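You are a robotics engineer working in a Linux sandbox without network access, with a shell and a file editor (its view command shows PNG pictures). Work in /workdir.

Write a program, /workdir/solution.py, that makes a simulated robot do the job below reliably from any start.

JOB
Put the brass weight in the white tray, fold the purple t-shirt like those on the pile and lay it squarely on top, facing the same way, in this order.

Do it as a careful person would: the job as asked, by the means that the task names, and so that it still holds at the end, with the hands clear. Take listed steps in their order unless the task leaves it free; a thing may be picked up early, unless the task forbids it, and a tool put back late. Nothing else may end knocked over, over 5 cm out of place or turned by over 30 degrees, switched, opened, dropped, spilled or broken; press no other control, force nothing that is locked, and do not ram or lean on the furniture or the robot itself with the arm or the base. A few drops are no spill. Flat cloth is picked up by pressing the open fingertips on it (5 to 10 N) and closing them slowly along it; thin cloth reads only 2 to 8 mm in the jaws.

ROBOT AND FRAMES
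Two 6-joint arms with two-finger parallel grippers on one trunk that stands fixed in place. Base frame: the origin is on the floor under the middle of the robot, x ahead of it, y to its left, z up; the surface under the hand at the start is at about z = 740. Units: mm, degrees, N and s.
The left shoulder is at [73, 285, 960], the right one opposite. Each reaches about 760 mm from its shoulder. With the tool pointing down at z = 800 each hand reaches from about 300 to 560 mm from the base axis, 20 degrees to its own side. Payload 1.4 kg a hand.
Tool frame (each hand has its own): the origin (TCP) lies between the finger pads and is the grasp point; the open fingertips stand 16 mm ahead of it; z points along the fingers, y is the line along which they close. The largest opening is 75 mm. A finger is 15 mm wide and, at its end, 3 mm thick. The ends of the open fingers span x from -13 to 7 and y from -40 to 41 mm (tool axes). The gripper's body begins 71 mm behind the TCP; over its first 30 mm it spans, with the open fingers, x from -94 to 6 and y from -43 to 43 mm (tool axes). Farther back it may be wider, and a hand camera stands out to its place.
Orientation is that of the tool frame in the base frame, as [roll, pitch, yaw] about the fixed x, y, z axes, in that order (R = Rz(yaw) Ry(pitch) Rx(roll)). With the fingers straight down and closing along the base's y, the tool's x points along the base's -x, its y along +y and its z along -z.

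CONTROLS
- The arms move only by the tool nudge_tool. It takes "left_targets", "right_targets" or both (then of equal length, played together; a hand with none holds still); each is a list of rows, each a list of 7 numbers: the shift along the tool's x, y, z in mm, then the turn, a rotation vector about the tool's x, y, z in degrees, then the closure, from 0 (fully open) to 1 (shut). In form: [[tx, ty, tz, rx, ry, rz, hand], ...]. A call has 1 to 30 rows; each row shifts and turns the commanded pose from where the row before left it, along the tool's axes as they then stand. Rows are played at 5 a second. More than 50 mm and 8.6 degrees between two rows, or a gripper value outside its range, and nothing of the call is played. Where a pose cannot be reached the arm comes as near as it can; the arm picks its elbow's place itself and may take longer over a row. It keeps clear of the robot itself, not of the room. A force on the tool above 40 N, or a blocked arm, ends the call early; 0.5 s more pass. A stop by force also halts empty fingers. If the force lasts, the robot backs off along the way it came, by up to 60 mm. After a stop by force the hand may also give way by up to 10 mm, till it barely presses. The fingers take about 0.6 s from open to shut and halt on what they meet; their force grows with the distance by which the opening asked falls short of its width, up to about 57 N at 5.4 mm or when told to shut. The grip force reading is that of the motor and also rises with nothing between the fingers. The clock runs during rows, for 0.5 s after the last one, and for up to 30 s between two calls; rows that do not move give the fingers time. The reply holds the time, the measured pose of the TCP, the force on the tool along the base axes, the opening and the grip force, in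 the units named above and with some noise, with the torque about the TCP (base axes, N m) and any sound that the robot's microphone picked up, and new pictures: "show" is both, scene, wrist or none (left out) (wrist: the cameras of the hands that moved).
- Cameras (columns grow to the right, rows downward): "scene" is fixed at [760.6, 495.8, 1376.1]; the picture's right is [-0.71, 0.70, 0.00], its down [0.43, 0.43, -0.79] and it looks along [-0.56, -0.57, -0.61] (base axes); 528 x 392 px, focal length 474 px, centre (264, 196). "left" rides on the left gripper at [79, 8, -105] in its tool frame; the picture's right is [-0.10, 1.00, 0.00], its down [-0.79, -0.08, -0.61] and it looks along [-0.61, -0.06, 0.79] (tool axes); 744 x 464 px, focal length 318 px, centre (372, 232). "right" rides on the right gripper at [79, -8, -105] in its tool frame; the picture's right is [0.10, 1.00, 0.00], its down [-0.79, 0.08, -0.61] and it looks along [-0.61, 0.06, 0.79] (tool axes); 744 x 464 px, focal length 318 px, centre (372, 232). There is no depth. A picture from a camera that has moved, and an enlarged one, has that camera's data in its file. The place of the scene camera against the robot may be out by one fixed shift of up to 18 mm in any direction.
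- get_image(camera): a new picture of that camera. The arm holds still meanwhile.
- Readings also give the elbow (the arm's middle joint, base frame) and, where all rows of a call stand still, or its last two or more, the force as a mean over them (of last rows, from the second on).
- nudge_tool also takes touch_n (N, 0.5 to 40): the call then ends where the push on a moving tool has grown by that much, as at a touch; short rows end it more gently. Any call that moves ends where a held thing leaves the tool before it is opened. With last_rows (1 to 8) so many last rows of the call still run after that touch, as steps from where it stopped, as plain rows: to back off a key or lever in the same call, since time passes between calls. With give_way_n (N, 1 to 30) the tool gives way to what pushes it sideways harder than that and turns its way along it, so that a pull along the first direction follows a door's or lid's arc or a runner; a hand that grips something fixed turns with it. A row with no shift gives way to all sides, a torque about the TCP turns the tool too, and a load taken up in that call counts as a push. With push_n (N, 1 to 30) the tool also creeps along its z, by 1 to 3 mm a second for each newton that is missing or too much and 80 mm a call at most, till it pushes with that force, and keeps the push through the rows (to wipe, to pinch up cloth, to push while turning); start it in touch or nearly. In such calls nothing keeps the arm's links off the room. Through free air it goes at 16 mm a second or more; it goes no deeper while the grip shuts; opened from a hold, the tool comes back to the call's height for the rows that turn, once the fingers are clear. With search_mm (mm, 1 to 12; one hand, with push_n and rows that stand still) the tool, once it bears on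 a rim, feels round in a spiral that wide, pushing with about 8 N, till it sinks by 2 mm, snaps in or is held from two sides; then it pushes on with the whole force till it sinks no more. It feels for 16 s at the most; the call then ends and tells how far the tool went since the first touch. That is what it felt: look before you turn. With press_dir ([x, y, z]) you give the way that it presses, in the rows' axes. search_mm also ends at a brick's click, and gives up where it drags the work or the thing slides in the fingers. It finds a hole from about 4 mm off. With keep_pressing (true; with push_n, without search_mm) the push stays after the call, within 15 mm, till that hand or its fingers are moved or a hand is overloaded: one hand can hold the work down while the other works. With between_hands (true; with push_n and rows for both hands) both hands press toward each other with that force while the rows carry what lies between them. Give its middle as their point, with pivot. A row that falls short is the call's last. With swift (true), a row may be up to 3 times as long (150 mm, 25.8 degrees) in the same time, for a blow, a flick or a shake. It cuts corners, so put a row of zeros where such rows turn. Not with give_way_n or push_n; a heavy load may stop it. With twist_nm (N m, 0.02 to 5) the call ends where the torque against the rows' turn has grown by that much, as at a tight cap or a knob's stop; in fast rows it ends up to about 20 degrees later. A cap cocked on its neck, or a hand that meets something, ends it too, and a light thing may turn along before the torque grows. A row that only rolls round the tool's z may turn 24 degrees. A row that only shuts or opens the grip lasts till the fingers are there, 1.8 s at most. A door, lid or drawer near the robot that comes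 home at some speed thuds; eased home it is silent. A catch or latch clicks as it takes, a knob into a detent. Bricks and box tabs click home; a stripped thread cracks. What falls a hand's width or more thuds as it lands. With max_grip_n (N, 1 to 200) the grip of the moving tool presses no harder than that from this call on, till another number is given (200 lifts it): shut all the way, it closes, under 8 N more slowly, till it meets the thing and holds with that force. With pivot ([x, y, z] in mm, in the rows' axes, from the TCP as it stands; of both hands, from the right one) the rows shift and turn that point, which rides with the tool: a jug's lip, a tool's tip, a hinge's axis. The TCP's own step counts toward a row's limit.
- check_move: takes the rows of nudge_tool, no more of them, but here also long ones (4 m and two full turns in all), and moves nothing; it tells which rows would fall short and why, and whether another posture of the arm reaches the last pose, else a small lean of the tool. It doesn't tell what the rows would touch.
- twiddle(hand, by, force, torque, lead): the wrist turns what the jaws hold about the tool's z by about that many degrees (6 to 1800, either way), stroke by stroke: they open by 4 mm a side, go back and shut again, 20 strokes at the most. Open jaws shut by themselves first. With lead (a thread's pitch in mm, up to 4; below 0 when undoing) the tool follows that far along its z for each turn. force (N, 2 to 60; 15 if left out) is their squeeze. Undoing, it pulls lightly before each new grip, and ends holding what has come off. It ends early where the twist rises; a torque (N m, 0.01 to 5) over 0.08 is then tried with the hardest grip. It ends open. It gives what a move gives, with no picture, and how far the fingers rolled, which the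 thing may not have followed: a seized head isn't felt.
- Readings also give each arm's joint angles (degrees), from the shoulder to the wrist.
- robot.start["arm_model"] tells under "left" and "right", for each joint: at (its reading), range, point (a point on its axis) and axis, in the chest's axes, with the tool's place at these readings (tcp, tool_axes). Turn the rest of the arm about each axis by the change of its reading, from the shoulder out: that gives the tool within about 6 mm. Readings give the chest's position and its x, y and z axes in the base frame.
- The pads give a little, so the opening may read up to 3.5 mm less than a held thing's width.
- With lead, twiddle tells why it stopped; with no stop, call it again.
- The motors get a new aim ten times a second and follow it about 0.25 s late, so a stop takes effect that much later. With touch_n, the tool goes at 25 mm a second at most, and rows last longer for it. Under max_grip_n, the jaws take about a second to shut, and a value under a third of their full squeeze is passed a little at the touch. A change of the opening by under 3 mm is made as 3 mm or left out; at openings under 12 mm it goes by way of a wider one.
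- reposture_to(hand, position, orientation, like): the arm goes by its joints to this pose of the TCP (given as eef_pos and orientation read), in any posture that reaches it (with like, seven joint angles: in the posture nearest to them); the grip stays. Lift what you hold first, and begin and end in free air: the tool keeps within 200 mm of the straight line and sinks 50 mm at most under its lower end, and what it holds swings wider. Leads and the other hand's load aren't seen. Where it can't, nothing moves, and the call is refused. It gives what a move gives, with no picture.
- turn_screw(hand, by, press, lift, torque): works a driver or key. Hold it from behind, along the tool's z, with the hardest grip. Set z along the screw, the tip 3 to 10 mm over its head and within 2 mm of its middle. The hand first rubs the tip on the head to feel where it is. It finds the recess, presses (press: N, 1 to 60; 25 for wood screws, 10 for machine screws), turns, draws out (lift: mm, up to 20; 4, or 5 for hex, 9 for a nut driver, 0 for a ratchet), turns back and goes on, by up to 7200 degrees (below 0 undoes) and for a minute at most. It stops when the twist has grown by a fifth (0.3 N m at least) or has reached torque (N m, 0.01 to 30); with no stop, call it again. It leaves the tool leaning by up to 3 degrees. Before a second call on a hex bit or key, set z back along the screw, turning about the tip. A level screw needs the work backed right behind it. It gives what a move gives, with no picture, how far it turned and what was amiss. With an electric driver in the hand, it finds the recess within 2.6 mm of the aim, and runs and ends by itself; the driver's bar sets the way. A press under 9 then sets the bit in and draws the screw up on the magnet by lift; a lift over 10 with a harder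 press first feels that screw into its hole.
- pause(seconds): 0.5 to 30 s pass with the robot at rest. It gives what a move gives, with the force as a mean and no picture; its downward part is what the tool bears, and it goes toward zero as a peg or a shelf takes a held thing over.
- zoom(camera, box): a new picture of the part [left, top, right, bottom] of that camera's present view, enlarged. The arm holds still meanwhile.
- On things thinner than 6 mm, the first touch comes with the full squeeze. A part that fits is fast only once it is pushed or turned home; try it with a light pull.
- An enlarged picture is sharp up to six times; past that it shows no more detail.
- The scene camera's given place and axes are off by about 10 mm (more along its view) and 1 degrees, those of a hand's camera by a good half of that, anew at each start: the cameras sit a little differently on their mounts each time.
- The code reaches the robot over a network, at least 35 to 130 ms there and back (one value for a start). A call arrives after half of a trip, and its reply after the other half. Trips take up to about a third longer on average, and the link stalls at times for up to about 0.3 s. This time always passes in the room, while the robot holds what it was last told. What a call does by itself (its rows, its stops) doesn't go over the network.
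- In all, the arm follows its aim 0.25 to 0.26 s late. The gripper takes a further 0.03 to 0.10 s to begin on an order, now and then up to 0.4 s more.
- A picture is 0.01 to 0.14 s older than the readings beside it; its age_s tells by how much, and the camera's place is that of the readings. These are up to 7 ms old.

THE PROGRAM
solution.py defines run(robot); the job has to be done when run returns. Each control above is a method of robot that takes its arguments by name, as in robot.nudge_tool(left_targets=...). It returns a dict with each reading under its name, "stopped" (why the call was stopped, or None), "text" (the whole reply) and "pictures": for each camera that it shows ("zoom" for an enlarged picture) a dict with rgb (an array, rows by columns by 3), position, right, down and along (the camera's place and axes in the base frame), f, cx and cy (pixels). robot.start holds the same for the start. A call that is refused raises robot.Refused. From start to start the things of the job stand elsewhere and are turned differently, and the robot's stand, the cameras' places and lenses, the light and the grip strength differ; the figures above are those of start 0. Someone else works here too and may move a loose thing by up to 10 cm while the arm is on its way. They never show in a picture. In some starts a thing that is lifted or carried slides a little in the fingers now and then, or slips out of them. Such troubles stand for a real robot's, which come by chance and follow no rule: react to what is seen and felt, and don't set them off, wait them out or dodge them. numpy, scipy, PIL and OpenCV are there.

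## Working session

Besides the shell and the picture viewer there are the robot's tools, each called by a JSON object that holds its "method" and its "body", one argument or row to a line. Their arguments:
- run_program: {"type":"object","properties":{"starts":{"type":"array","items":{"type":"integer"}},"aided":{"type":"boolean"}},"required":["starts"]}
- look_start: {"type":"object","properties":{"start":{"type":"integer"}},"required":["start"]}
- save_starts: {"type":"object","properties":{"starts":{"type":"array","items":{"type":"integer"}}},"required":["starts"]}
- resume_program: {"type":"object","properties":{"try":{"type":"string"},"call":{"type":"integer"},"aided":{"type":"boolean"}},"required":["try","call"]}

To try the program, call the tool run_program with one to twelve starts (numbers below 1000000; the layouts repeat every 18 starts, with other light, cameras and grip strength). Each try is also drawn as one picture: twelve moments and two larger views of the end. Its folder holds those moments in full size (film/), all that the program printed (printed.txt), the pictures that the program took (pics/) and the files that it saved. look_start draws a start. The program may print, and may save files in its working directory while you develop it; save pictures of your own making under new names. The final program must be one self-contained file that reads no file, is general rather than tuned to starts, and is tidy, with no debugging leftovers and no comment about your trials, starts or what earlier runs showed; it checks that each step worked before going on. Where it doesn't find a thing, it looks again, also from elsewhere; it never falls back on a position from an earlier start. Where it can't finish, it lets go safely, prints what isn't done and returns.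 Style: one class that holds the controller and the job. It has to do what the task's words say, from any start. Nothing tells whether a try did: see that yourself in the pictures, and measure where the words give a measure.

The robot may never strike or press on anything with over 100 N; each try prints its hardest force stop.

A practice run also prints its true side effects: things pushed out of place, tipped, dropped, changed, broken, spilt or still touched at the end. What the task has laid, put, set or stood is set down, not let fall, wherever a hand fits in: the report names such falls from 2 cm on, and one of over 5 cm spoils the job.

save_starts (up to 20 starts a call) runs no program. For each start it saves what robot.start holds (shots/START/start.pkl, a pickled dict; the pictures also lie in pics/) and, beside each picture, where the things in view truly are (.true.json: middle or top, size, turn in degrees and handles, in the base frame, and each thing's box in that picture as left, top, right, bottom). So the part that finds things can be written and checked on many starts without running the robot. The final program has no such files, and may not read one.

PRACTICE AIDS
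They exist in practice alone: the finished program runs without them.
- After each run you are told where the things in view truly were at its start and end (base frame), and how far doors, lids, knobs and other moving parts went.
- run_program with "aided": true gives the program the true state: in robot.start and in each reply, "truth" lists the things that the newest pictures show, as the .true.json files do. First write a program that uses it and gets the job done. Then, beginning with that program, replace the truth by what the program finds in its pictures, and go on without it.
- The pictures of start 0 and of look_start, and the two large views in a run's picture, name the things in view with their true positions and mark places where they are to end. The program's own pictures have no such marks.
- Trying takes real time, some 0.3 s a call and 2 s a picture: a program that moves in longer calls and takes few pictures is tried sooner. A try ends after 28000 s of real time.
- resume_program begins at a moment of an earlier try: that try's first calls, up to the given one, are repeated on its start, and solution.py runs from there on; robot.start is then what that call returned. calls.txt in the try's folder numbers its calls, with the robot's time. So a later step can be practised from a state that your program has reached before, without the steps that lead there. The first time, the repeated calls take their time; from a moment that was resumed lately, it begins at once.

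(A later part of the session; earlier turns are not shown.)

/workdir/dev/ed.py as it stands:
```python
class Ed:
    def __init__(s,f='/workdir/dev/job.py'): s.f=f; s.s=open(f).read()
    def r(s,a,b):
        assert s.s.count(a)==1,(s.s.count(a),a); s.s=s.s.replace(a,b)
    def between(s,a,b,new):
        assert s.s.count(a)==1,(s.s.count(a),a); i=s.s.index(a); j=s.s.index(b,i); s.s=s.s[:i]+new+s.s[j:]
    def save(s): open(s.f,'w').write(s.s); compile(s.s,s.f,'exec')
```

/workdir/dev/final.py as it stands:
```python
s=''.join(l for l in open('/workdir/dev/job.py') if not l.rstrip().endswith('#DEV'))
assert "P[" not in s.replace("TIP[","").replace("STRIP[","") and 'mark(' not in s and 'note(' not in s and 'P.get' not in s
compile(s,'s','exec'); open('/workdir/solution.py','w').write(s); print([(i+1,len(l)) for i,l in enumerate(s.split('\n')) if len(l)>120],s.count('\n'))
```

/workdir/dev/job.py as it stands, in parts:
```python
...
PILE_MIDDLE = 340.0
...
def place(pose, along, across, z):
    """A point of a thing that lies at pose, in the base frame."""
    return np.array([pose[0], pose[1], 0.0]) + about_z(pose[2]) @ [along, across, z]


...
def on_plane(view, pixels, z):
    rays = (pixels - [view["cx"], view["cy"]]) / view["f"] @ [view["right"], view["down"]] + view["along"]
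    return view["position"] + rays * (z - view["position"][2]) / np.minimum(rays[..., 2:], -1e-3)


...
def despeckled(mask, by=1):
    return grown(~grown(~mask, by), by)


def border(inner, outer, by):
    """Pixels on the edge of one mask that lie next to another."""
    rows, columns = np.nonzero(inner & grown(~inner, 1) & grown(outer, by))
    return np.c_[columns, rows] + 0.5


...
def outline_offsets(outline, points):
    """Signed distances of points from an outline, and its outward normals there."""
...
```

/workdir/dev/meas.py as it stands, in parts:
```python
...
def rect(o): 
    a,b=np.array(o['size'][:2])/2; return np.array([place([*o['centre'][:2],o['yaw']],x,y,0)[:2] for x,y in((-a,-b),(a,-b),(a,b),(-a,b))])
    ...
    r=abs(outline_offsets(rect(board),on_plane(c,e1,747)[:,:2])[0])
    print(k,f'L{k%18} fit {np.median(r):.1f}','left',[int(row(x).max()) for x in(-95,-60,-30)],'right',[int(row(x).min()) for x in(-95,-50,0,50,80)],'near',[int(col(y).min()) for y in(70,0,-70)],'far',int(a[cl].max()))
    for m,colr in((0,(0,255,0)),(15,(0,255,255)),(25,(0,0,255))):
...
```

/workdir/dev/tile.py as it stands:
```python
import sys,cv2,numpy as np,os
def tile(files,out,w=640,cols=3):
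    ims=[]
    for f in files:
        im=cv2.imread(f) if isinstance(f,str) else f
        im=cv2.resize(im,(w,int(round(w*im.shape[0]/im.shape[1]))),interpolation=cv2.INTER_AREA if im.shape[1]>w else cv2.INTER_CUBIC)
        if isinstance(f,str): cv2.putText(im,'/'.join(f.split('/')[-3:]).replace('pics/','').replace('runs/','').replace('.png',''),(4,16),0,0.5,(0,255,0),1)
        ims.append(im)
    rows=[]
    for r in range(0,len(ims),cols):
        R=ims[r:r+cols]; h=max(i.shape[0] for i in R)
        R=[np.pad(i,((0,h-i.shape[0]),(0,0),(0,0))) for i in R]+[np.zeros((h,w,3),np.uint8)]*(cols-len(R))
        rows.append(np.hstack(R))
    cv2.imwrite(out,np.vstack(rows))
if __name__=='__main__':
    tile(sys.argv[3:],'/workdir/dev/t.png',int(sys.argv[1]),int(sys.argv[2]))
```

View /workdir/dev/t.png

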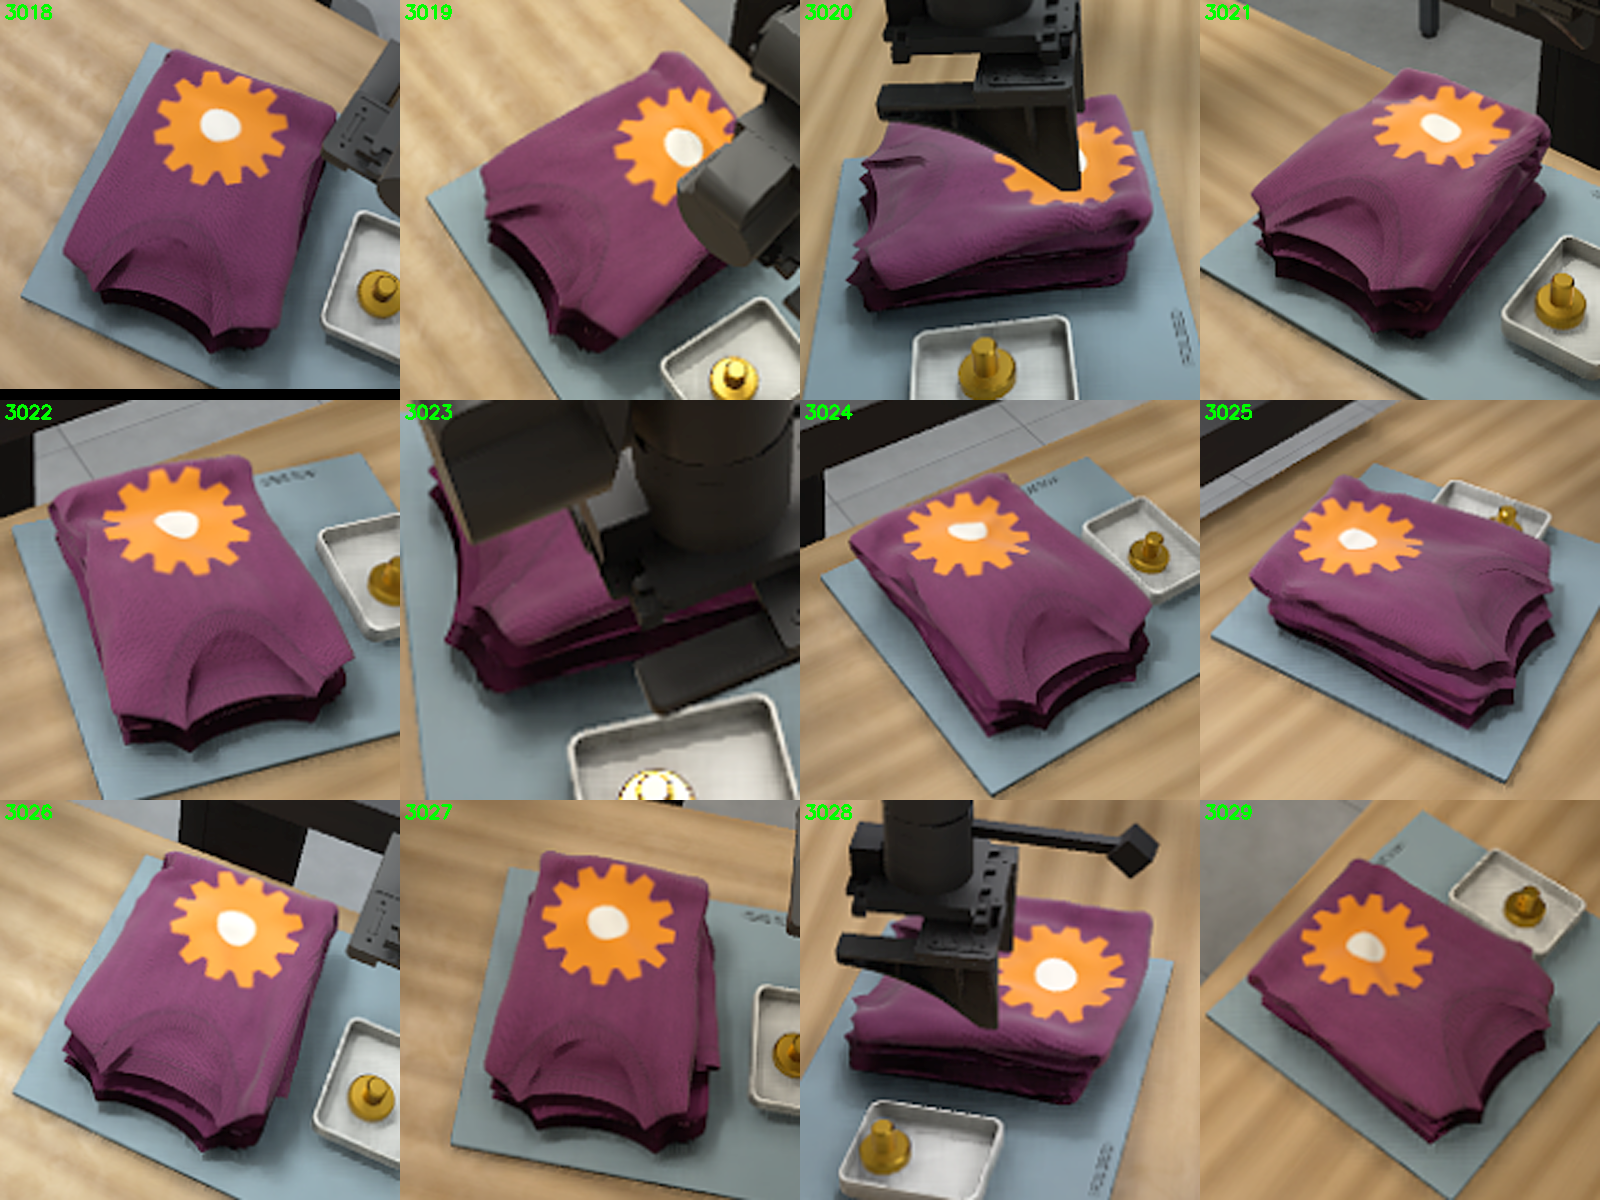

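```bash
cd /workdir; ls runs/031_start3018/pics | head -5; sed -i 's/int(row(x).max())/int(row(x).max(initial=0))/; s/int(row(x).min())/int(row(x).min(initial=0))/; s/int(col(y).min())/int(col(y).min(initial=0))/; s/int(a\[cl\].max()))/int(a[cl].max(initial=0)),len(e1),len(e2),g.round())/' dev/meas.py; python dev/meas.py 031 400 4
```

```text
000_left.json
000_left.png
000_right.json
000_right.png
000_scene.json
3018 L12 fit 20.6 left [0, 115, 112] right [0, 0, 0, 0, 0] near [-67, -66, 0] far 48 1856 109 [ -55.   43. -130.  -10.   39.    2.]
3019 L13 fit 0.0 left [0, 0, 0] right [0, 0, 0, 0, 0] near [0, 0, 0] far 0 1915 91 [ 166.  181. -310.   -5.   -5.    1.]
3020 L14 fit 0.0 left [0, 0, 0] right [0, 0, 0, 0, 0] near [0, 0, 0] far 0 2293 106 [ 184.   69. -357.  -11.   14.   -3.]
3021 L15 fit 1.6 left [131, 119, 0] right [0, 0, 0, 0, 0] near [0, 0, 0] far 0 1964 111 [ -11.  130. -173.   11.    4.    1.]
3022 L16 fit 16.4 left [94, 88, 81] right [0, 0, 0, 0, 0] near [-99, 0, 0] far 0 2750 96 [ -31.   95. -163.   16.   23.   -5.]
3023 L17 fit 7.6 left [84, 137, 87] right [-5, -4, 0, 0, 0] near [-128, -130, 0] far 0 2291 84 [  -6.   93. -105.   17.    3.    3.]
3024 L0 fit 9.7 left [87, 82, 87] right [-1, 0, 0, 0, 0] near [-114, -111, 0] far 0 2423 93 [  -7.   82. -133.   15.    7.    4.]
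3025 L1 fit 18.2 left [0, 135, 130] right [0, 0, 0, 0, 0] near [-82, 0, 0] far 43 2072 87 [ -54.   53. -123.   -7.   34.    3.]
3026 L2 fit 10.0 left [76, 65, 69] right [-13, -14, 0, 0, 0] near [-118, -117, 0] far 0 2432 94 [   5.   83. -113.   21.    4.    2.]
3027 L3 fit 5.8 left [87, 88, 91] right [-81, -86, -91, -98, -98] near [-117, -123, -124] far 108 1290 120 [ 1. 11. -2. -0.  2. -3.]
3028 L4 fit 16.2 left [76, 68, 53] right [-9, -8, 0, 0, 0] near [-104, -107, 0] far 0 1599 108 [ -38.   96. -152.   26.   23.   -0.]
3029 L5 fit 1.5 left [148, 0, 0] right [0, 0, 0, 0, 0] near [0, 0, 0] far 0 1369 107 [  19.  120. -195.   -0.    1.    2.]
```

```bash
cd /workdir; python - <<'E'
import sys; sys.path.insert(0,'dev')
from ed import Ed
e=Ed('/workdir/dev/meas.py')
e.r("    e1=border(bm,tb,4)\n","    bm=despeckled((blue-red>0.45)&(red<-0.15)&~v['purple']&(light>-1.0),3); tb=despeckled(tb,4); e1=border(bm,tb,6)[::3]\n")
e.r("r=np.r_[outline_offsets(rect(board),on_plane(c,e1,747)[:,:2])[0],outline_offsets(rect(tray),on_plane(c,e2,769)[:,:2])[0]]","r=np.r_[outline_offsets(rect(board),on_plane(c,e1,747)[:,:2])[0],outline_offsets(rect(tray),on_plane(c,e2,769)[:,:2])[0]]*(v['position'][2]-750)/(c['position'][2]-750)")
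e.r("g/[4,4,4,.6,.6,.6]*s/8","g/[2,2,2,.5,.5,.5]*s/6")
e.save()
E
python dev/meas.py 031 400 4
```

```text
3018 L12 fit 2.1 left [98, 93, 92] right [-72, -79, -82, -87, -89] near [-106, -111, -111] far 118 412 109 [ 6. 20. -1.  0.  2.  0.]
3019 L13 fit 4.8 left [91, 90, 91] right [-91, -84, -83, -91, -90] near [-111, -116, -117] far 119 499 91 [-5. -2.  3. -1.  2. -2.]
3020 L14 fit 1.2 left [93, 92, 93] right [-77, -83, -89, -94, -96] near [-118, -121, -117] far 109 545 106 [ 6. -1. 16.  0. -2. -1.]
3021 L15 fit 0.5 left [88, 88, 90] right [-82, -82, -90, -93, -94] near [-115, -122, -123] far 109 402 111 [ 6.  9. -6. -1.  1.  1.]
3022 L16 fit 20.2 left [91, 87, 78] right [-37, -34, -39, 0, 0] near [-114, -122, 0] far 50 729 96 [ 10.  40. -73.   8.   3.  -2.]
3023 L17 fit 13.1 left [85, 85, 81] right [-47, -38, -43, 0, 0] near [-123, -126, 0] far 42 591 84 [-12.  47. -52.   9.   5.   3.]
3024 L0 fit 73.8 left [87, 85, 86] right [-89, -81, -81, -80, -83] near [-121, -129, -127] far 108 663 93 [ 3. -7. -8. -2.  0. -0.]
3025 L1 fit 0.7 left [98, 99, 103] right [-76, -81, -79, -79, -77] near [-123, -127, -127] far 101 542 87 [ 4.  5.  2.  0. -2.  3.]
3026 L2 fit 35.5 left [87, 84, 85] right [-77, -86, -87, -94, -78] near [-117, -122, -118] far 105 659 94 [13.  1. -6.  4.  2. -0.]
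3027 L3 fit 2.4 left [90, 91, 93] right [-80, -85, -91, -99, -99] near [-117, -124, -125] far 109 351 120 [ 1. 12. -1. -1.  1. -3.]
3028 L4 fit 193.2 left [97, 95, 96] right [-90, -100, -100, -106, -105] near [-116, -125, -123] far 109 382 108 [ 4.  3.  9. -0.  2. -0.]
3029 L5 fit 2.1 left [95, 94, 96] right [-83, -89, -90, -91, -96] near [-118, -121, -114] far 114 375 107 [ 16. -10.  -6.  -5.  -2.  -1.]
```

View /workdir/dev/t.png

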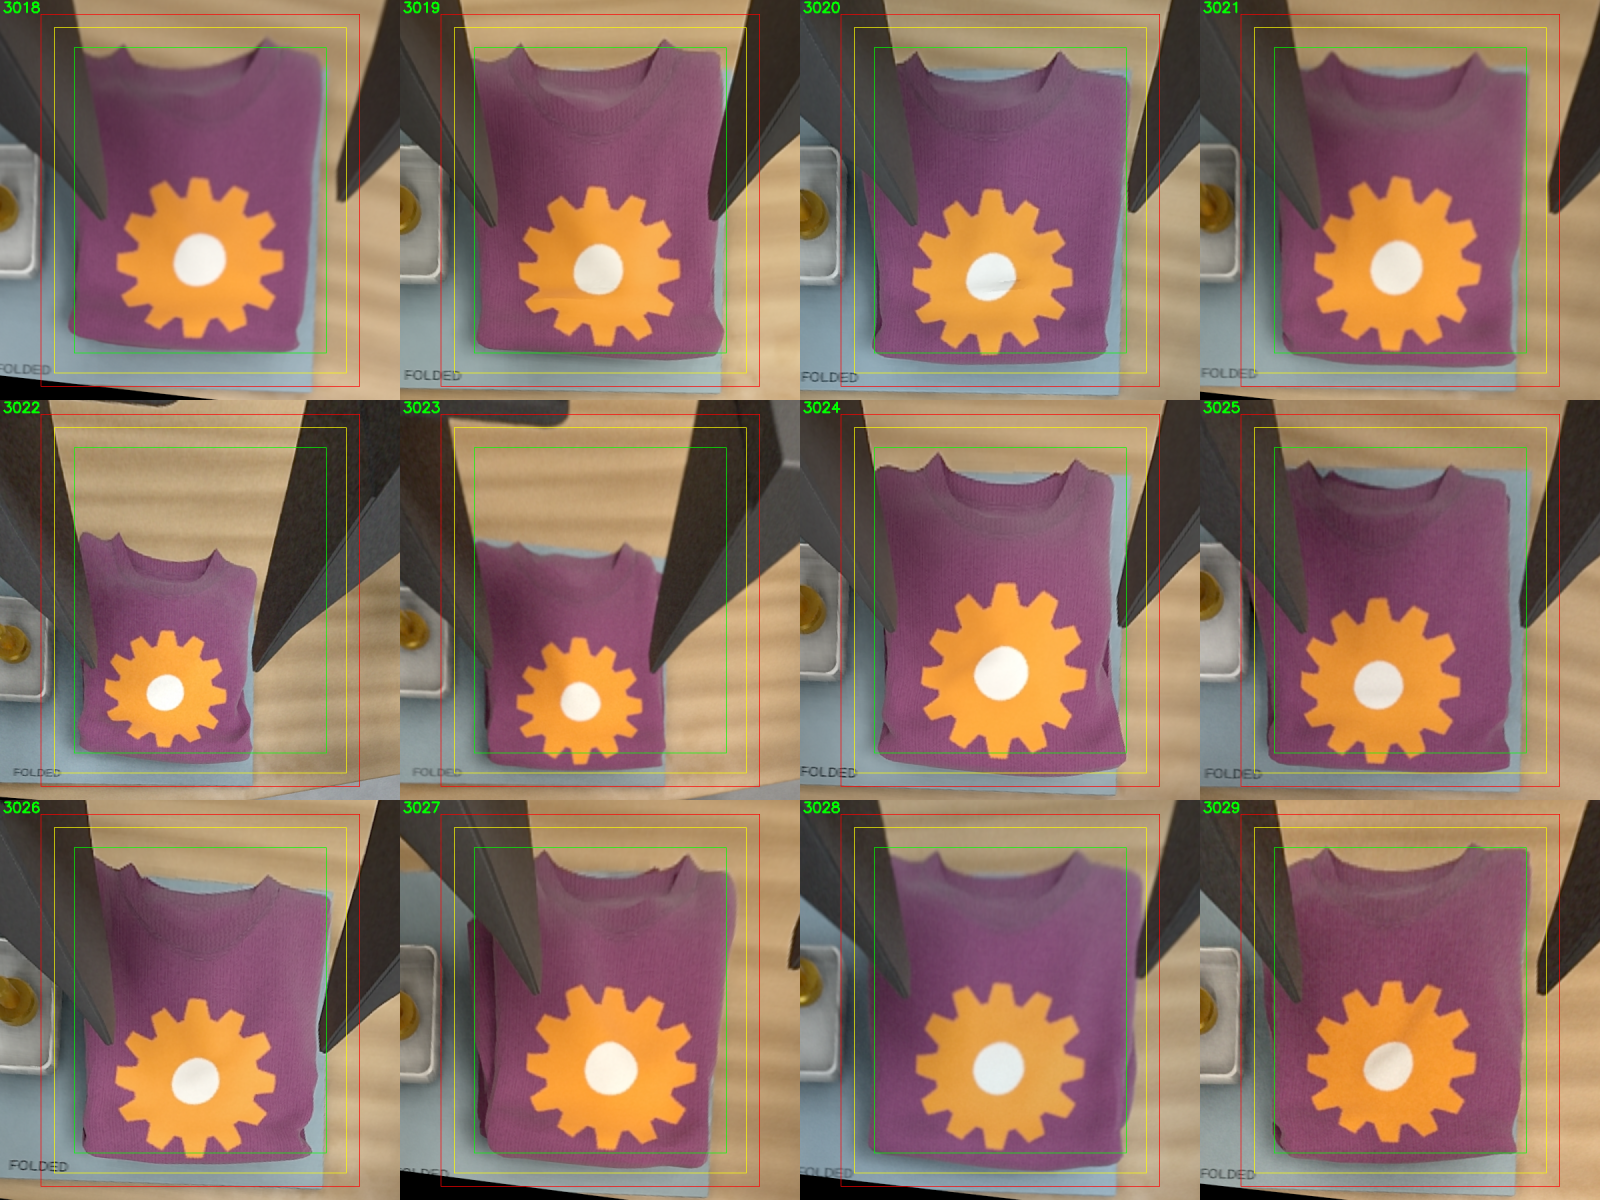

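```bash
cd /workdir; python - <<'E'
import sys; sys.path.insert(0,'dev')
from ed import Ed
e=Ed('/workdir/dev/meas.py')
e.r("    piv=place(pp,0,60,760)\n","    piv=place(pp,0,60,760); e1=e1[abs(outline_offsets(rect(board),on_plane(v,e1,747)[:,:2])[0])<38]\n")
e.r("for s in(30,12,5,2.5)","for s in(12,5,2.5)")
e.save()
E
python dev/meas.py 031 400 4 >/tmp/o; cat /tmp/o; python dev/meas.py 031 400 4 3022 3023 3026 3027 > /dev/null; cp dev/t.png dev/t2.png; ls runs/031_start3027/pics/*.png | tail -32 | xargs -n1 basename | tr '\n' ' '; tail -48 runs/031_start3027/calls.txt | cut -c1-110 | grep -v get_image
```

```text
3018 L12 fit 0.8 left [98, 94, 93] right [-72, -79, -82, -87, -89] near [-107, -112, -111] far 119 243 109 [ 6. 20. -0. -0.  1.  0.]
3019 L13 fit 0.3 left [92, 91, 93] right [-90, -84, -82, -91, -91] near [-112, -117, -118] far 121 268 91 [-5. -1.  4. -2.  2. -2.]
3020 L14 fit 0.3 left [93, 93, 94] right [-77, -83, -89, -94, -96] near [-119, -122, -117] far 110 320 106 [ 6. -0. 16. -0. -2. -1.]
3021 L15 fit 0.3 left [89, 89, 91] right [-82, -81, -90, -93, -95] near [-116, -122, -123] far 110 288 111 [ 6.  9. -5. -1.  1.  1.]
3022 L16 fit 0.4 left [88, 86, 87] right [-85, -79, -83, -89, -98] near [-109, -117, -116] far 125 323 96 [ 7.  6. -4. -1.  1. -2.]
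3023 L17 fit 0.4 left [82, 84, 80] right [-89, -88, -77, -86, -93] near [-122, -126, -123] far 110 297 84 [-15.  21.   3.   1.   4.   3.]
3024 L0 fit 0.4 left [88, 87, 87] right [-88, -81, -81, -80, -82] near [-122, -130, -128] far 110 297 93 [ 3. -7. -7. -2. -1. -0.]
3025 L1 fit 0.3 left [99, 99, 103] right [-76, -81, -79, -79, -77] near [-123, -127, -127] far 101 343 87 [ 4.  5.  2.  0. -2.  3.]
3026 L2 fit 0.4 left [96, 93, 95] right [-73, -82, -83, -91, -96] near [-121, -124, -119] far 111 310 94 [13.  7.  1.  0. -0. -0.]
3027 L3 fit 0.7 left [90, 91, 93] right [-80, -85, -91, -99, -100] near [-117, -124, -125] far 110 205 120 [ 1. 13. -1. -2.  1. -3.]
3028 L4 fit 0.9 left [98, 95, 97] right [-91, -101, -100, -107, -106] near [-117, -126, -124] far 112 184 108 [ 3.  3. 11. -1.  1. -0.]
3029 L5 fit 1.0 left [95, 95, 96] right [-82, -89, -91, -91, -96] near [-118, -122, -114] far 115 245 107 [ 16. -10.  -6.  -6.  -2.  -1.]
024_left.png 025_scene.png 026_left.png 028_left.png 030_left.png 035_left.png 041_left.png 044_left.png 045_right.png 047_left.png 059_left.png 061_left.png 063_left.png 067_right.png 069_right.png 072_right.png 074_right.png 096_right.png 098_left.png 101_left.png 102_right.png 104_left.png 105_right.png 108_left.png 109_right.png 111_left.png 112_right.png 115_left.png 116_right.png 119_scene.png 124_zoom.png 129_left.png 63 68.8 s nudge_tool
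65 71.6 s nudge_tool
66 72.8 s nudge_tool
67 75.7 s nudge_tool
68 78.3 s nudge_tool
69 81.3 s nudge_tool
70 82.3 s nudge_tool
71 83.3 s nudge_tool
72 86.4 s nudge_tool
73 88.0 s nudge_tool
74 90.6 s nudge_tool
75 91.4 s nudge_tool
76 93.0 s nudge_tool
77 94.2 s nudge_tool
78 95.6 s nudge_tool
79 97.2 s nudge_tool
80 98.5 s nudge_tool
82 99.7 s nudge_tool
84 103.4 s nudge_tool
87 106.2 s nudge_tool
90 109.5 s nudge_tool
93 112.8 s nudge_tool
96 116.0 s nudge_tool
99 124.6 s nudge_tool
101 127.6 s nudge_tool
102 131.7 s nudge_tool
103 135.3 s nudge_tool
104 135.4 s zoom
105 141.1 s nudge_tool
106 142.3 s nudge_tool
107 146.2 s nudge_tool
109 147.8 s nudge_tool
```

View /workdir/dev/t2.png

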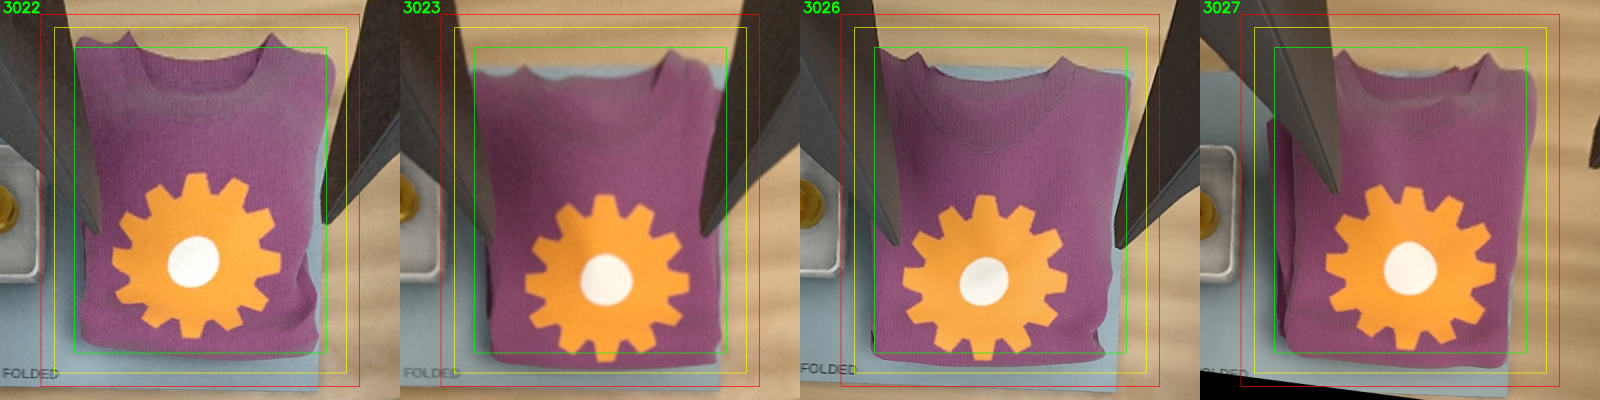

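```bash
cd /workdir; r=runs/031_start3027/pics; python dev/tile.py 520 3 $r/059_left.png $r/063_left.png $r/096_right.png $r/115_left.png $r/116_right.png $r/124_zoom.png
```

```text
(no output)
```

View /workdir/dev/t.png

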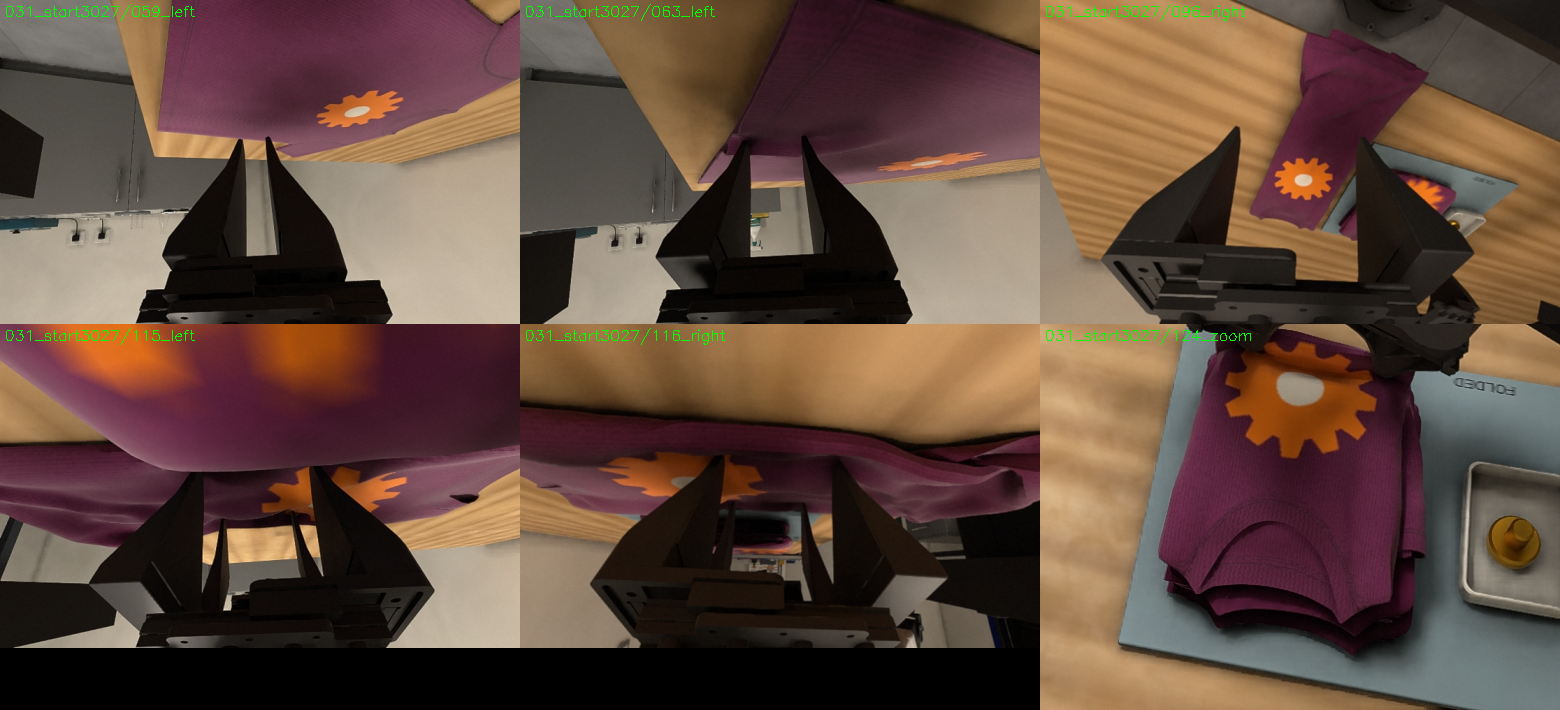

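```bash
cd /workdir/dev; python - <<'E'
from ed import Ed
e=Ed()
e.r("pile = np.r_[place(self.pile, PILE_MIDDLE, 0, 0)[:2], self.pile[2]]","pile = np.r_[place(self.pile, PILE_MIDDLE, -3, 0)[:2], self.pile[2]]")
e.r("end, twist = -106, -2","end, twist = -103, -1")
e.save()
E
cd ..; python dev/final.py; cp dev/job.py dev/job_v32.py; python -c "import solution"
```

```text
[] 1095
```

{"method": "run_program", "body": {
  "starts": [3030,3031,3032,3033,3034,3035,3042,3043,3044,3045,3046,3047]
}}

```text
start 3030: the program ran to its end; ended at 136 s after 98 calls; force stops 0; side effects: none; picture: runs/032_start3030/film.png
truly, at the start (base frame, mm): brass weight middle [300.0, -155.0, 757.0], turned 108.0 degrees; white tray top [461.0, 235.0, 752.0], turned 93.0 degrees; purple t-shirt middle [479.0, -355.0, 742.0], its own corners (two of the hem, then the upper outer ends) [[248.0, -188.0, 742.0], [248.0, -521.0, 742.0], [594.0, -607.0, 743.0], [594.0, -103.0, 743.0]], the middle of its top edge [682.0, -355.0, 742.0], 100% lying open; folded purple t-shirt middle [464.0, 62.0, 779.0], turned -86.0 degrees; folded purple t-shirt middle [477.0, 69.0, 758.0], turned -89.0 degrees; shirt pile board middle [459.0, 117.0, 744.0], turned -87.0 degrees; white tray middle [461.0, 235.0, 759.0], turned -87.0 degrees
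truly, at the end (base frame, mm): brass weight middle [468.0, 238.0, 769.0], turned 162.0 degrees; white tray top [461.0, 235.0, 752.0], turned 93.0 degrees; purple t-shirt middle [444.0, 60.0, 803.0], its own corners (two of the hem, then the upper outer ends) [[507.0, 89.0, 811.0], [541.0, 19.0, 799.0], [494.0, 77.0, 804.0], [505.0, 10.0, 813.0]], the middle of its top edge [550.0, 60.0, 791.0], 28% lying open; white tray middle [461.0, 235.0, 759.0], turned -87.0 degrees; shirt pile board middle [459.0, 117.0, 744.0], turned -87.0 degrees; folded purple t-shirt middle [464.0, 62.0, 779.0], turned -86.0 degrees; folded purple t-shirt middle [477.0, 69.0, 758.0], turned -89.0 degrees
The job is done.

start 3031: the program ran to its end; ended at 144 s after 95 calls; force stops 0; side effects: none; picture: runs/032_start3031/film.png
truly, at the start (base frame, mm): brass weight middle [277.0, -24.0, 757.0], turned 107.0 degrees; white tray top [347.0, 320.0, 752.0], turned 90.0 degrees; purple t-shirt middle [429.0, -255.0, 742.0], its own corners (two of the hem, then the upper outer ends) [[198.0, -88.0, 742.0], [198.0, -421.0, 742.0], [544.0, -507.0, 743.0], [544.0, -3.0, 743.0]], the middle of its top edge [632.0, -255.0, 742.0], 100% lying open; folded purple t-shirt middle [344.0, 147.0, 779.0], turned -88.0 degrees; folded purple t-shirt middle [354.0, 152.0, 758.0], turned -91.0 degrees; shirt pile board middle [340.0, 202.0, 744.0], turned -90.0 degrees; white tray middle [347.0, 320.0, 759.0], turned -90.0 degrees
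truly, at the end (base frame, mm): brass weight middle [356.0, 324.0, 769.0], turned 167.0 degrees; white tray top [347.0, 320.0, 752.0], turned 90.0 degrees; purple t-shirt middle [320.0, 154.0, 804.0], its own corners (two of the hem, then the upper outer ends) [[392.0, 177.0, 797.0], [395.0, 119.0, 794.0], [374.0, 152.0, 800.0], [369.0, 85.0, 815.0]], the middle of its top edge [435.0, 158.0, 791.0], 28% lying open; white tray middle [347.0, 320.0, 759.0], turned -90.0 degrees; shirt pile board middle [340.0, 202.0, 744.0], turned -90.0 degrees; folded purple t-shirt middle [344.0, 147.0, 779.0], turned -88.0 degrees; folded purple t-shirt middle [354.0, 152.0, 758.0], turned -91.0 degrees
The job is done.

start 3032: the program ran to its end; ended at 117 s after 88 calls; force stops 0; side effects: none; picture: runs/032_start3032/film.png
truly, at the start (base frame, mm): brass weight middle [363.0, -15.0, 757.0], turned 79.0 degrees; white tray top [461.0, 329.0, 752.0], turned 83.0 degrees; purple t-shirt middle [479.0, -255.0, 742.0], its own corners (two of the hem, then the upper outer ends) [[248.0, -88.0, 742.0], [248.0, -421.0, 742.0], [594.0, -507.0, 743.0], [594.0, -3.0, 743.0]], the middle of its top edge [682.0, -255.0, 742.0], 100% lying open; folded purple t-shirt middle [435.0, 159.0, 779.0], turned -96.0 degrees; folded purple t-shirt middle [445.0, 156.0, 758.0], turned -98.0 degrees; shirt pile board middle [439.0, 213.0, 744.0], turned -97.0 degrees; white tray middle [461.0, 329.0, 759.0], turned -97.0 degrees
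truly, at the end (base frame, mm): brass weight middle [479.0, 329.0, 769.0], turned 129.0 degrees; white tray top [461.0, 329.0, 752.0], turned 83.0 degrees; purple t-shirt middle [421.0, 160.0, 805.0], its own corners (two of the hem, then the upper outer ends) [[495.0, 162.0, 792.0], [482.0, 150.0, 800.0], [484.0, 162.0, 806.0], [473.0, 101.0, 813.0]], the middle of its top edge [532.0, 151.0, 791.0], 27% lying open; white tray middle [461.0, 329.0, 759.0], turned -97.0 degrees; shirt pile board middle [439.0, 213.0, 744.0], turned -97.0 degrees; folded purple t-shirt middle [435.0, 159.0, 779.0], turned -96.0 degrees; folded purple t-shirt middle [445.0, 156.0, 758.0], turned -98.0 degrees
The job is done.

start 3033: the program ran to its end; ended at 130 s after 87 calls; force stops 0; side effects: none; picture: runs/032_start3033/film.png
truly, at the start (base frame, mm): brass weight middle [387.0, -109.0, 757.0], turned 84.0 degrees; white tray top [380.0, 245.0, 752.0], turned 89.0 degrees; purple t-shirt middle [479.0, -305.0, 742.0], its own corners (two of the hem, then the upper outer ends) [[248.0, -138.0, 742.0], [248.0, -471.0, 742.0], [594.0, -557.0, 743.0], [594.0, -53.0, 743.0]], the middle of its top edge [682.0, -305.0, 742.0], 100% lying open; folded purple t-shirt middle [373.0, 72.0, 779.0], turned -89.0 degrees; folded purple t-shirt middle [383.0, 76.0, 758.0], turned -92.0 degrees; shirt pile board middle [370.0, 127.0, 744.0], turned -91.0 degrees; white tray middle [380.0, 245.0, 759.0], turned -91.0 degrees
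truly, at the end (base frame, mm): brass weight middle [387.0, 247.0, 769.0], turned 126.0 degrees; white tray top [380.0, 245.0, 752.0], turned 89.0 degrees; purple t-shirt middle [355.0, 83.0, 804.0], its own corners (two of the hem, then the upper outer ends) [[452.0, 110.0, 803.0], [449.0, 55.0, 801.0], [397.0, 57.0, 801.0], [422.0, 37.0, 814.0]], the middle of its top edge [467.0, 80.0, 792.0], 27% lying open; white tray middle [380.0, 245.0, 759.0], turned -91.0 degrees; shirt pile board middle [370.0, 127.0, 744.0], turned -91.0 degrees; folded purple t-shirt middle [375.0, 75.0, 779.0], turned -90.0 degrees; folded purple t-shirt middle [385.0, 77.0, 758.0], turned -93.0 degrees
The job is done.

start 3034: the program ran to its end; ended at 110 s after 84 calls; force stops 0; side effects: none; picture: runs/032_start3034/film.png
truly, at the start (base frame, mm): brass weight middle [356.0, -101.0, 757.0], turned 79.0 degrees; white tray top [451.0, 268.0, 752.0], turned 83.0 degrees; purple t-shirt middle [529.0, -305.0, 742.0], its own corners (two of the hem, then the upper outer ends) [[298.0, -138.0, 742.0], [298.0, -471.0, 742.0], [644.0, -557.0, 743.0], [644.0, -53.0, 743.0]], the middle of its top edge [732.0, -305.0, 742.0], 100% lying open; folded purple t-shirt middle [424.0, 98.0, 779.0], turned -96.0 degrees; folded purple t-shirt middle [434.0, 95.0, 758.0], turned -99.0 degrees; shirt pile board middle [428.0, 152.0, 744.0], turned -97.0 degrees; white tray middle [451.0, 268.0, 759.0], turned -97.0 degrees
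truly, at the end (base frame, mm): brass weight middle [455.0, 271.0, 769.0], turned 128.0 degrees; white tray top [451.0, 268.0, 752.0], turned 83.0 degrees; purple t-shirt middle [409.0, 100.0, 804.0], its own corners (two of the hem, then the upper outer ends) [[476.0, 125.0, 803.0], [489.0, 61.0, 800.0], [464.0, 98.0, 798.0], [455.0, 40.0, 817.0]], the middle of its top edge [519.0, 95.0, 791.0], 28% lying open; white tray middle [451.0, 268.0, 759.0], turned -97.0 degrees; shirt pile board middle [428.0, 152.0, 744.0], turned -97.0 degrees; folded purple t-shirt middle [424.0, 98.0, 779.0], turned -96.0 degrees; folded purple t-shirt middle [434.0, 95.0, 758.0], turned -99.0 degrees
The job is done.

start 3035: the program ran to its end; ended at 126 s after 90 calls; force stops 0; side effects: none; picture: runs/032_start3035/film.png
truly, at the start (base frame, mm): brass weight middle [460.0, -69.0, 757.0], turned 61.0 degrees; white tray top [530.0, 293.0, 752.0], turned 88.0 degrees; purple t-shirt middle [579.0, -305.0, 742.0], its own corners (two of the hem, then the upper outer ends) [[348.0, -138.0, 742.0], [348.0, -471.0, 742.0], [694.0, -557.0, 743.0], [694.0, -53.0, 743.0]], the middle of its top edge [782.0, -305.0, 742.0], 100% lying open; folded purple t-shirt middle [517.0, 121.0, 779.0], turned -91.0 degrees; folded purple t-shirt middle [527.0, 123.0, 758.0], turned -94.0 degrees; shirt pile board middle [517.0, 176.0, 744.0], turned -92.0 degrees; white tray middle [530.0, 293.0, 759.0], turned -92.0 degrees
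truly, at the end (base frame, mm): brass weight middle [548.0, 290.0, 769.0], turned 101.0 degrees; white tray top [530.0, 293.0, 752.0], turned 88.0 degrees; purple t-shirt middle [506.0, 125.0, 803.0], its own corners (two of the hem, then the upper outer ends) [[584.0, 173.0, 795.0], [610.0, 69.0, 798.0], [563.0, 90.0, 799.0], [566.0, 77.0, 812.0]], the middle of its top edge [617.0, 122.0, 791.0], 29% lying open; white tray middle [530.0, 293.0, 759.0], turned -92.0 degrees; shirt pile board middle [517.0, 176.0, 744.0], turned -92.0 degrees; folded purple t-shirt middle [517.0, 121.0, 779.0], turned -91.0 degrees; folded purple t-shirt middle [527.0, 123.0, 758.0], turned -94.0 degrees
The job is done.

start 3042: the program ran to its end; ended at 127 s after 87 calls; force stops 0; side effects: none; picture: runs/032_start3042/film.png
truly, at the start (base frame, mm): brass weight middle [332.0, -154.0, 757.0], turned 71.0 degrees; white tray top [392.0, 241.0, 752.0], turned 90.0 degrees; purple t-shirt middle [479.0, -355.0, 742.0], its own corners (two of the hem, then the upper outer ends) [[248.0, -188.0, 742.0], [248.0, -521.0, 742.0], [594.0, -607.0, 743.0], [594.0, -103.0, 743.0]], the middle of its top edge [682.0, -355.0, 742.0], 100% lying open; folded purple t-shirt middle [388.0, 68.0, 779.0], turned -88.0 degrees; folded purple t-shirt middle [398.0, 73.0, 758.0], turned -91.0 degrees; shirt pile board middle [384.0, 123.0, 744.0], turned -90.0 degrees; white tray middle [392.0, 241.0, 759.0], turned -90.0 degrees
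truly, at the end (base frame, mm): brass weight middle [400.0, 239.0, 769.0], turned 116.0 degrees; white tray top [392.0, 241.0, 752.0], turned 90.0 degrees; purple t-shirt middle [367.0, 65.0, 803.0], its own corners (two of the hem, then the upper outer ends) [[449.0, 86.0, 802.0], [453.0, 32.0, 799.0], [427.0, 66.0, 796.0], [423.0, 15.0, 813.0]], the middle of its top edge [480.0, 65.0, 791.0], 28% lying open; white tray middle [392.0, 241.0, 759.0], turned -90.0 degrees; shirt pile board middle [384.0, 123.0, 744.0], turned -90.0 degrees; folded purple t-shirt middle [388.0, 69.0, 779.0], turned -89.0 degrees; folded purple t-shirt middle [398.0, 73.0, 758.0], turned -91.0 degrees
The job is done.

start 3043: the program ran to its end; ended at 118 s after 85 calls; force stops 0; side effects: none; picture: runs/032_start3043/film.png
truly, at the start (base frame, mm): brass weight middle [311.0, -43.0, 757.0], turned 118.0 degrees; white tray top [374.0, 333.0, 752.0], turned 102.0 degrees; purple t-shirt middle [429.0, -255.0, 742.0], its own corners (two of the hem, then the upper outer ends) [[198.0, -88.0, 742.0], [198.0, -421.0, 742.0], [544.0, -507.0, 743.0], [544.0, -3.0, 743.0]], the middle of its top edge [632.0, -255.0, 742.0], 100% lying open; folded purple t-shirt middle [403.0, 163.0, 779.0], turned -77.0 degrees; folded purple t-shirt middle [414.0, 176.0, 758.0], turned -80.0 degrees; shirt pile board middle [389.0, 216.0, 744.0], turned -78.0 degrees; white tray middle [374.0, 333.0, 759.0], turned -78.0 degrees
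truly, at the end (base frame, mm): brass weight middle [376.0, 337.0, 769.0], turned 179.0 degrees; white tray top [374.0, 333.0, 752.0], turned 102.0 degrees; purple t-shirt middle [382.0, 166.0, 804.0], its own corners (two of the hem, then the upper outer ends) [[464.0, 208.0, 799.0], [472.0, 129.0, 796.0], [446.0, 169.0, 799.0], [450.0, 137.0, 812.0]], the middle of its top edge [490.0, 203.0, 791.0], 29% lying open; white tray middle [374.0, 333.0, 759.0], turned -78.0 degrees; shirt pile board middle [389.0, 216.0, 744.0], turned -78.0 degrees; folded purple t-shirt middle [404.0, 163.0, 779.0], turned -77.0 degrees; folded purple t-shirt middle [414.0, 176.0, 758.0], turned -80.0 degrees
The job is done.

start 3044: the program ran to its end; ended at 114 s after 83 calls; force stops 0; side effects: none; picture: runs/032_start3044/film.png
truly, at the start (base frame, mm): brass weight middle [299.0, -107.0, 757.0], turned 85.0 degrees; white tray top [378.0, 251.0, 752.0], turned 90.0 degrees; purple t-shirt middle [479.0, -305.0, 742.0], its own corners (two of the hem, then the upper outer ends) [[248.0, -138.0, 742.0], [248.0, -471.0, 742.0], [594.0, -557.0, 743.0], [594.0, -53.0, 743.0]], the middle of its top edge [682.0, -305.0, 742.0], 100% lying open; folded purple t-shirt middle [373.0, 79.0, 779.0], turned -88.0 degrees; folded purple t-shirt middle [383.0, 83.0, 758.0], turned -91.0 degrees; shirt pile board middle [370.0, 133.0, 744.0], turned -90.0 degrees; white tray middle [378.0, 251.0, 759.0], turned -90.0 degrees
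truly, at the end (base frame, mm): brass weight middle [385.0, 253.0, 769.0], turned 139.0 degrees; white tray top [378.0, 251.0, 752.0], turned 90.0 degrees; purple t-shirt middle [355.0, 86.0, 802.0], its own corners (two of the hem, then the upper outer ends) [[442.0, 97.0, 796.0], [442.0, 31.0, 806.0], [405.0, 43.0, 806.0], [446.0, 88.0, 798.0]], the middle of its top edge [468.0, 85.0, 791.0], 30% lying open; white tray middle [378.0, 251.0, 759.0], turned -90.0 degrees; shirt pile board middle [370.0, 133.0, 744.0], turned -90.0 degrees; folded purple t-shirt middle [375.0, 81.0, 779.0], turned -89.0 degrees; folded purple t-shirt middle [384.0, 84.0, 758.0], turned -92.0 degrees
The job is done.

start 3045: the program ran to its end; ended at 138 s after 103 calls; force stops 0; side effects: none; picture: runs/032_start3045/film.png
truly, at the start (base frame, mm): brass weight middle [297.0, -169.0, 757.0], turned 67.0 degrees; white tray top [501.0, 200.0, 752.0], turned 93.0 degrees; purple t-shirt middle [530.0, -405.0, 742.0], its own corners (two of the hem, then the upper outer ends) [[298.0, -238.0, 742.0], [298.0, -571.0, 742.0], [644.0, -657.0, 743.0], [644.0, -152.0, 743.0]], the middle of its top edge [732.0, -405.0, 742.0], 100% lying open; folded purple t-shirt middle [505.0, 27.0, 779.0], turned -86.0 degrees; folded purple t-shirt middle [517.0, 34.0, 758.0], turned -88.0 degrees; shirt pile board middle [499.0, 82.0, 744.0], turned -87.0 degrees; white tray middle [501.0, 200.0, 759.0], turned -87.0 degrees
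truly, at the end (base frame, mm): brass weight middle [504.0, 205.0, 769.0], turned 122.0 degrees; white tray top [501.0, 200.0, 752.0], turned 93.0 degrees; purple t-shirt middle [482.0, 19.0, 804.0], its own corners (two of the hem, then the upper outer ends) [[572.0, 46.0, 800.0], [554.0, -1.0, 801.0], [547.0, 61.0, 804.0], [536.0, -38.0, 823.0]], the middle of its top edge [587.0, 45.0, 792.0], 27% lying open; white tray middle [501.0, 200.0, 759.0], turned -87.0 degrees; shirt pile board middle [499.0, 82.0, 744.0], turned -87.0 degrees; folded purple t-shirt middle [505.0, 27.0, 779.0], turned -86.0 degrees; folded purple t-shirt middle [517.0, 34.0, 758.0], turned -88.0 degrees
The job is done.

start 3046: the program ran to its end; ended at 164 s after 105 calls; force stops 0; side effects: none; picture: runs/032_start3046/film.png
truly, at the start (base frame, mm): brass weight middle [471.0, -148.0, 757.0], turned 90.0 degrees; white tray top [526.0, 241.0, 752.0], turned 83.0 degrees; purple t-shirt middle [579.0, -355.0, 742.0], its own corners (two of the hem, then the upper outer ends) [[348.0, -188.0, 742.0], [348.0, -521.0, 742.0], [694.0, -607.0, 743.0], [694.0, -103.0, 743.0]], the middle of its top edge [782.0, -355.0, 742.0], 100% lying open; folded purple t-shirt middle [499.0, 71.0, 779.0], turned -96.0 degrees; folded purple t-shirt middle [509.0, 68.0, 758.0], turned -99.0 degrees; shirt pile board middle [503.0, 125.0, 744.0], turned -97.0 degrees; white tray middle [526.0, 241.0, 759.0], turned -97.0 degrees
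truly, at the end (base frame, mm): brass weight middle [545.0, 240.0, 769.0], turned 130.0 degrees; white tray top [526.0, 241.0, 752.0], turned 83.0 degrees; purple t-shirt middle [484.0, 69.0, 804.0], its own corners (two of the hem, then the upper outer ends) [[558.0, 78.0, 796.0], [555.0, 56.0, 810.0], [550.0, 80.0, 805.0], [533.0, 6.0, 803.0]], the middle of its top edge [595.0, 52.0, 796.0], 26% lying open; white tray middle [526.0, 241.0, 759.0], turned -97.0 degrees; shirt pile board middle [503.0, 125.0, 744.0], turned -97.0 degrees; folded purple t-shirt middle [499.0, 71.0, 779.0], turned -96.0 degrees; folded purple t-shirt middle [509.0, 68.0, 758.0], turned -98.0 degrees
The job is done.

start 3047: the program ran to its end; ended at 140 s after 96 calls; force stops 0; side effects: none; picture: runs/032_start3047/film.png
truly, at the start (base frame, mm): brass weight middle [386.0, -4.0, 757.0], turned 71.0 degrees; white tray top [494.0, 399.0, 752.0], turned 86.0 degrees; purple t-shirt middle [579.0, -205.0, 742.0], its own corners (two of the hem, then the upper outer ends) [[348.0, -38.0, 742.0], [348.0, -371.0, 742.0], [694.0, -457.0, 743.0], [694.0, 47.0, 743.0]], the middle of its top edge [782.0, -205.0, 742.0], 100% lying open; folded purple t-shirt middle [476.0, 228.0, 779.0], turned -93.0 degrees; folded purple t-shirt middle [486.0, 227.0, 758.0], turned -96.0 degrees; shirt pile board middle [477.0, 282.0, 744.0], turned -94.0 degrees; white tray middle [494.0, 399.0, 759.0], turned -94.0 degrees
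truly, at the end (base frame, mm): brass weight middle [501.0, 401.0, 769.0], turned 123.0 degrees; white tray top [494.0, 399.0, 752.0], turned 86.0 degrees; purple t-shirt middle [459.0, 230.0, 803.0], its own corners (two of the hem, then the upper outer ends) [[539.0, 268.0, 803.0], [554.0, 204.0, 799.0], [505.0, 233.0, 794.0], [513.0, 175.0, 816.0]], the middle of its top edge [571.0, 218.0, 791.0], 28% lying open; white tray middle [494.0, 399.0, 759.0], turned -94.0 degrees; shirt pile board middle [477.0, 282.0, 744.0], turned -94.0 degrees; folded purple t-shirt middle [476.0, 228.0, 779.0], turned -93.0 degrees; folded purple t-shirt middle [486.0, 228.0, 758.0], turned -96.0 degrees
The job is done.
```

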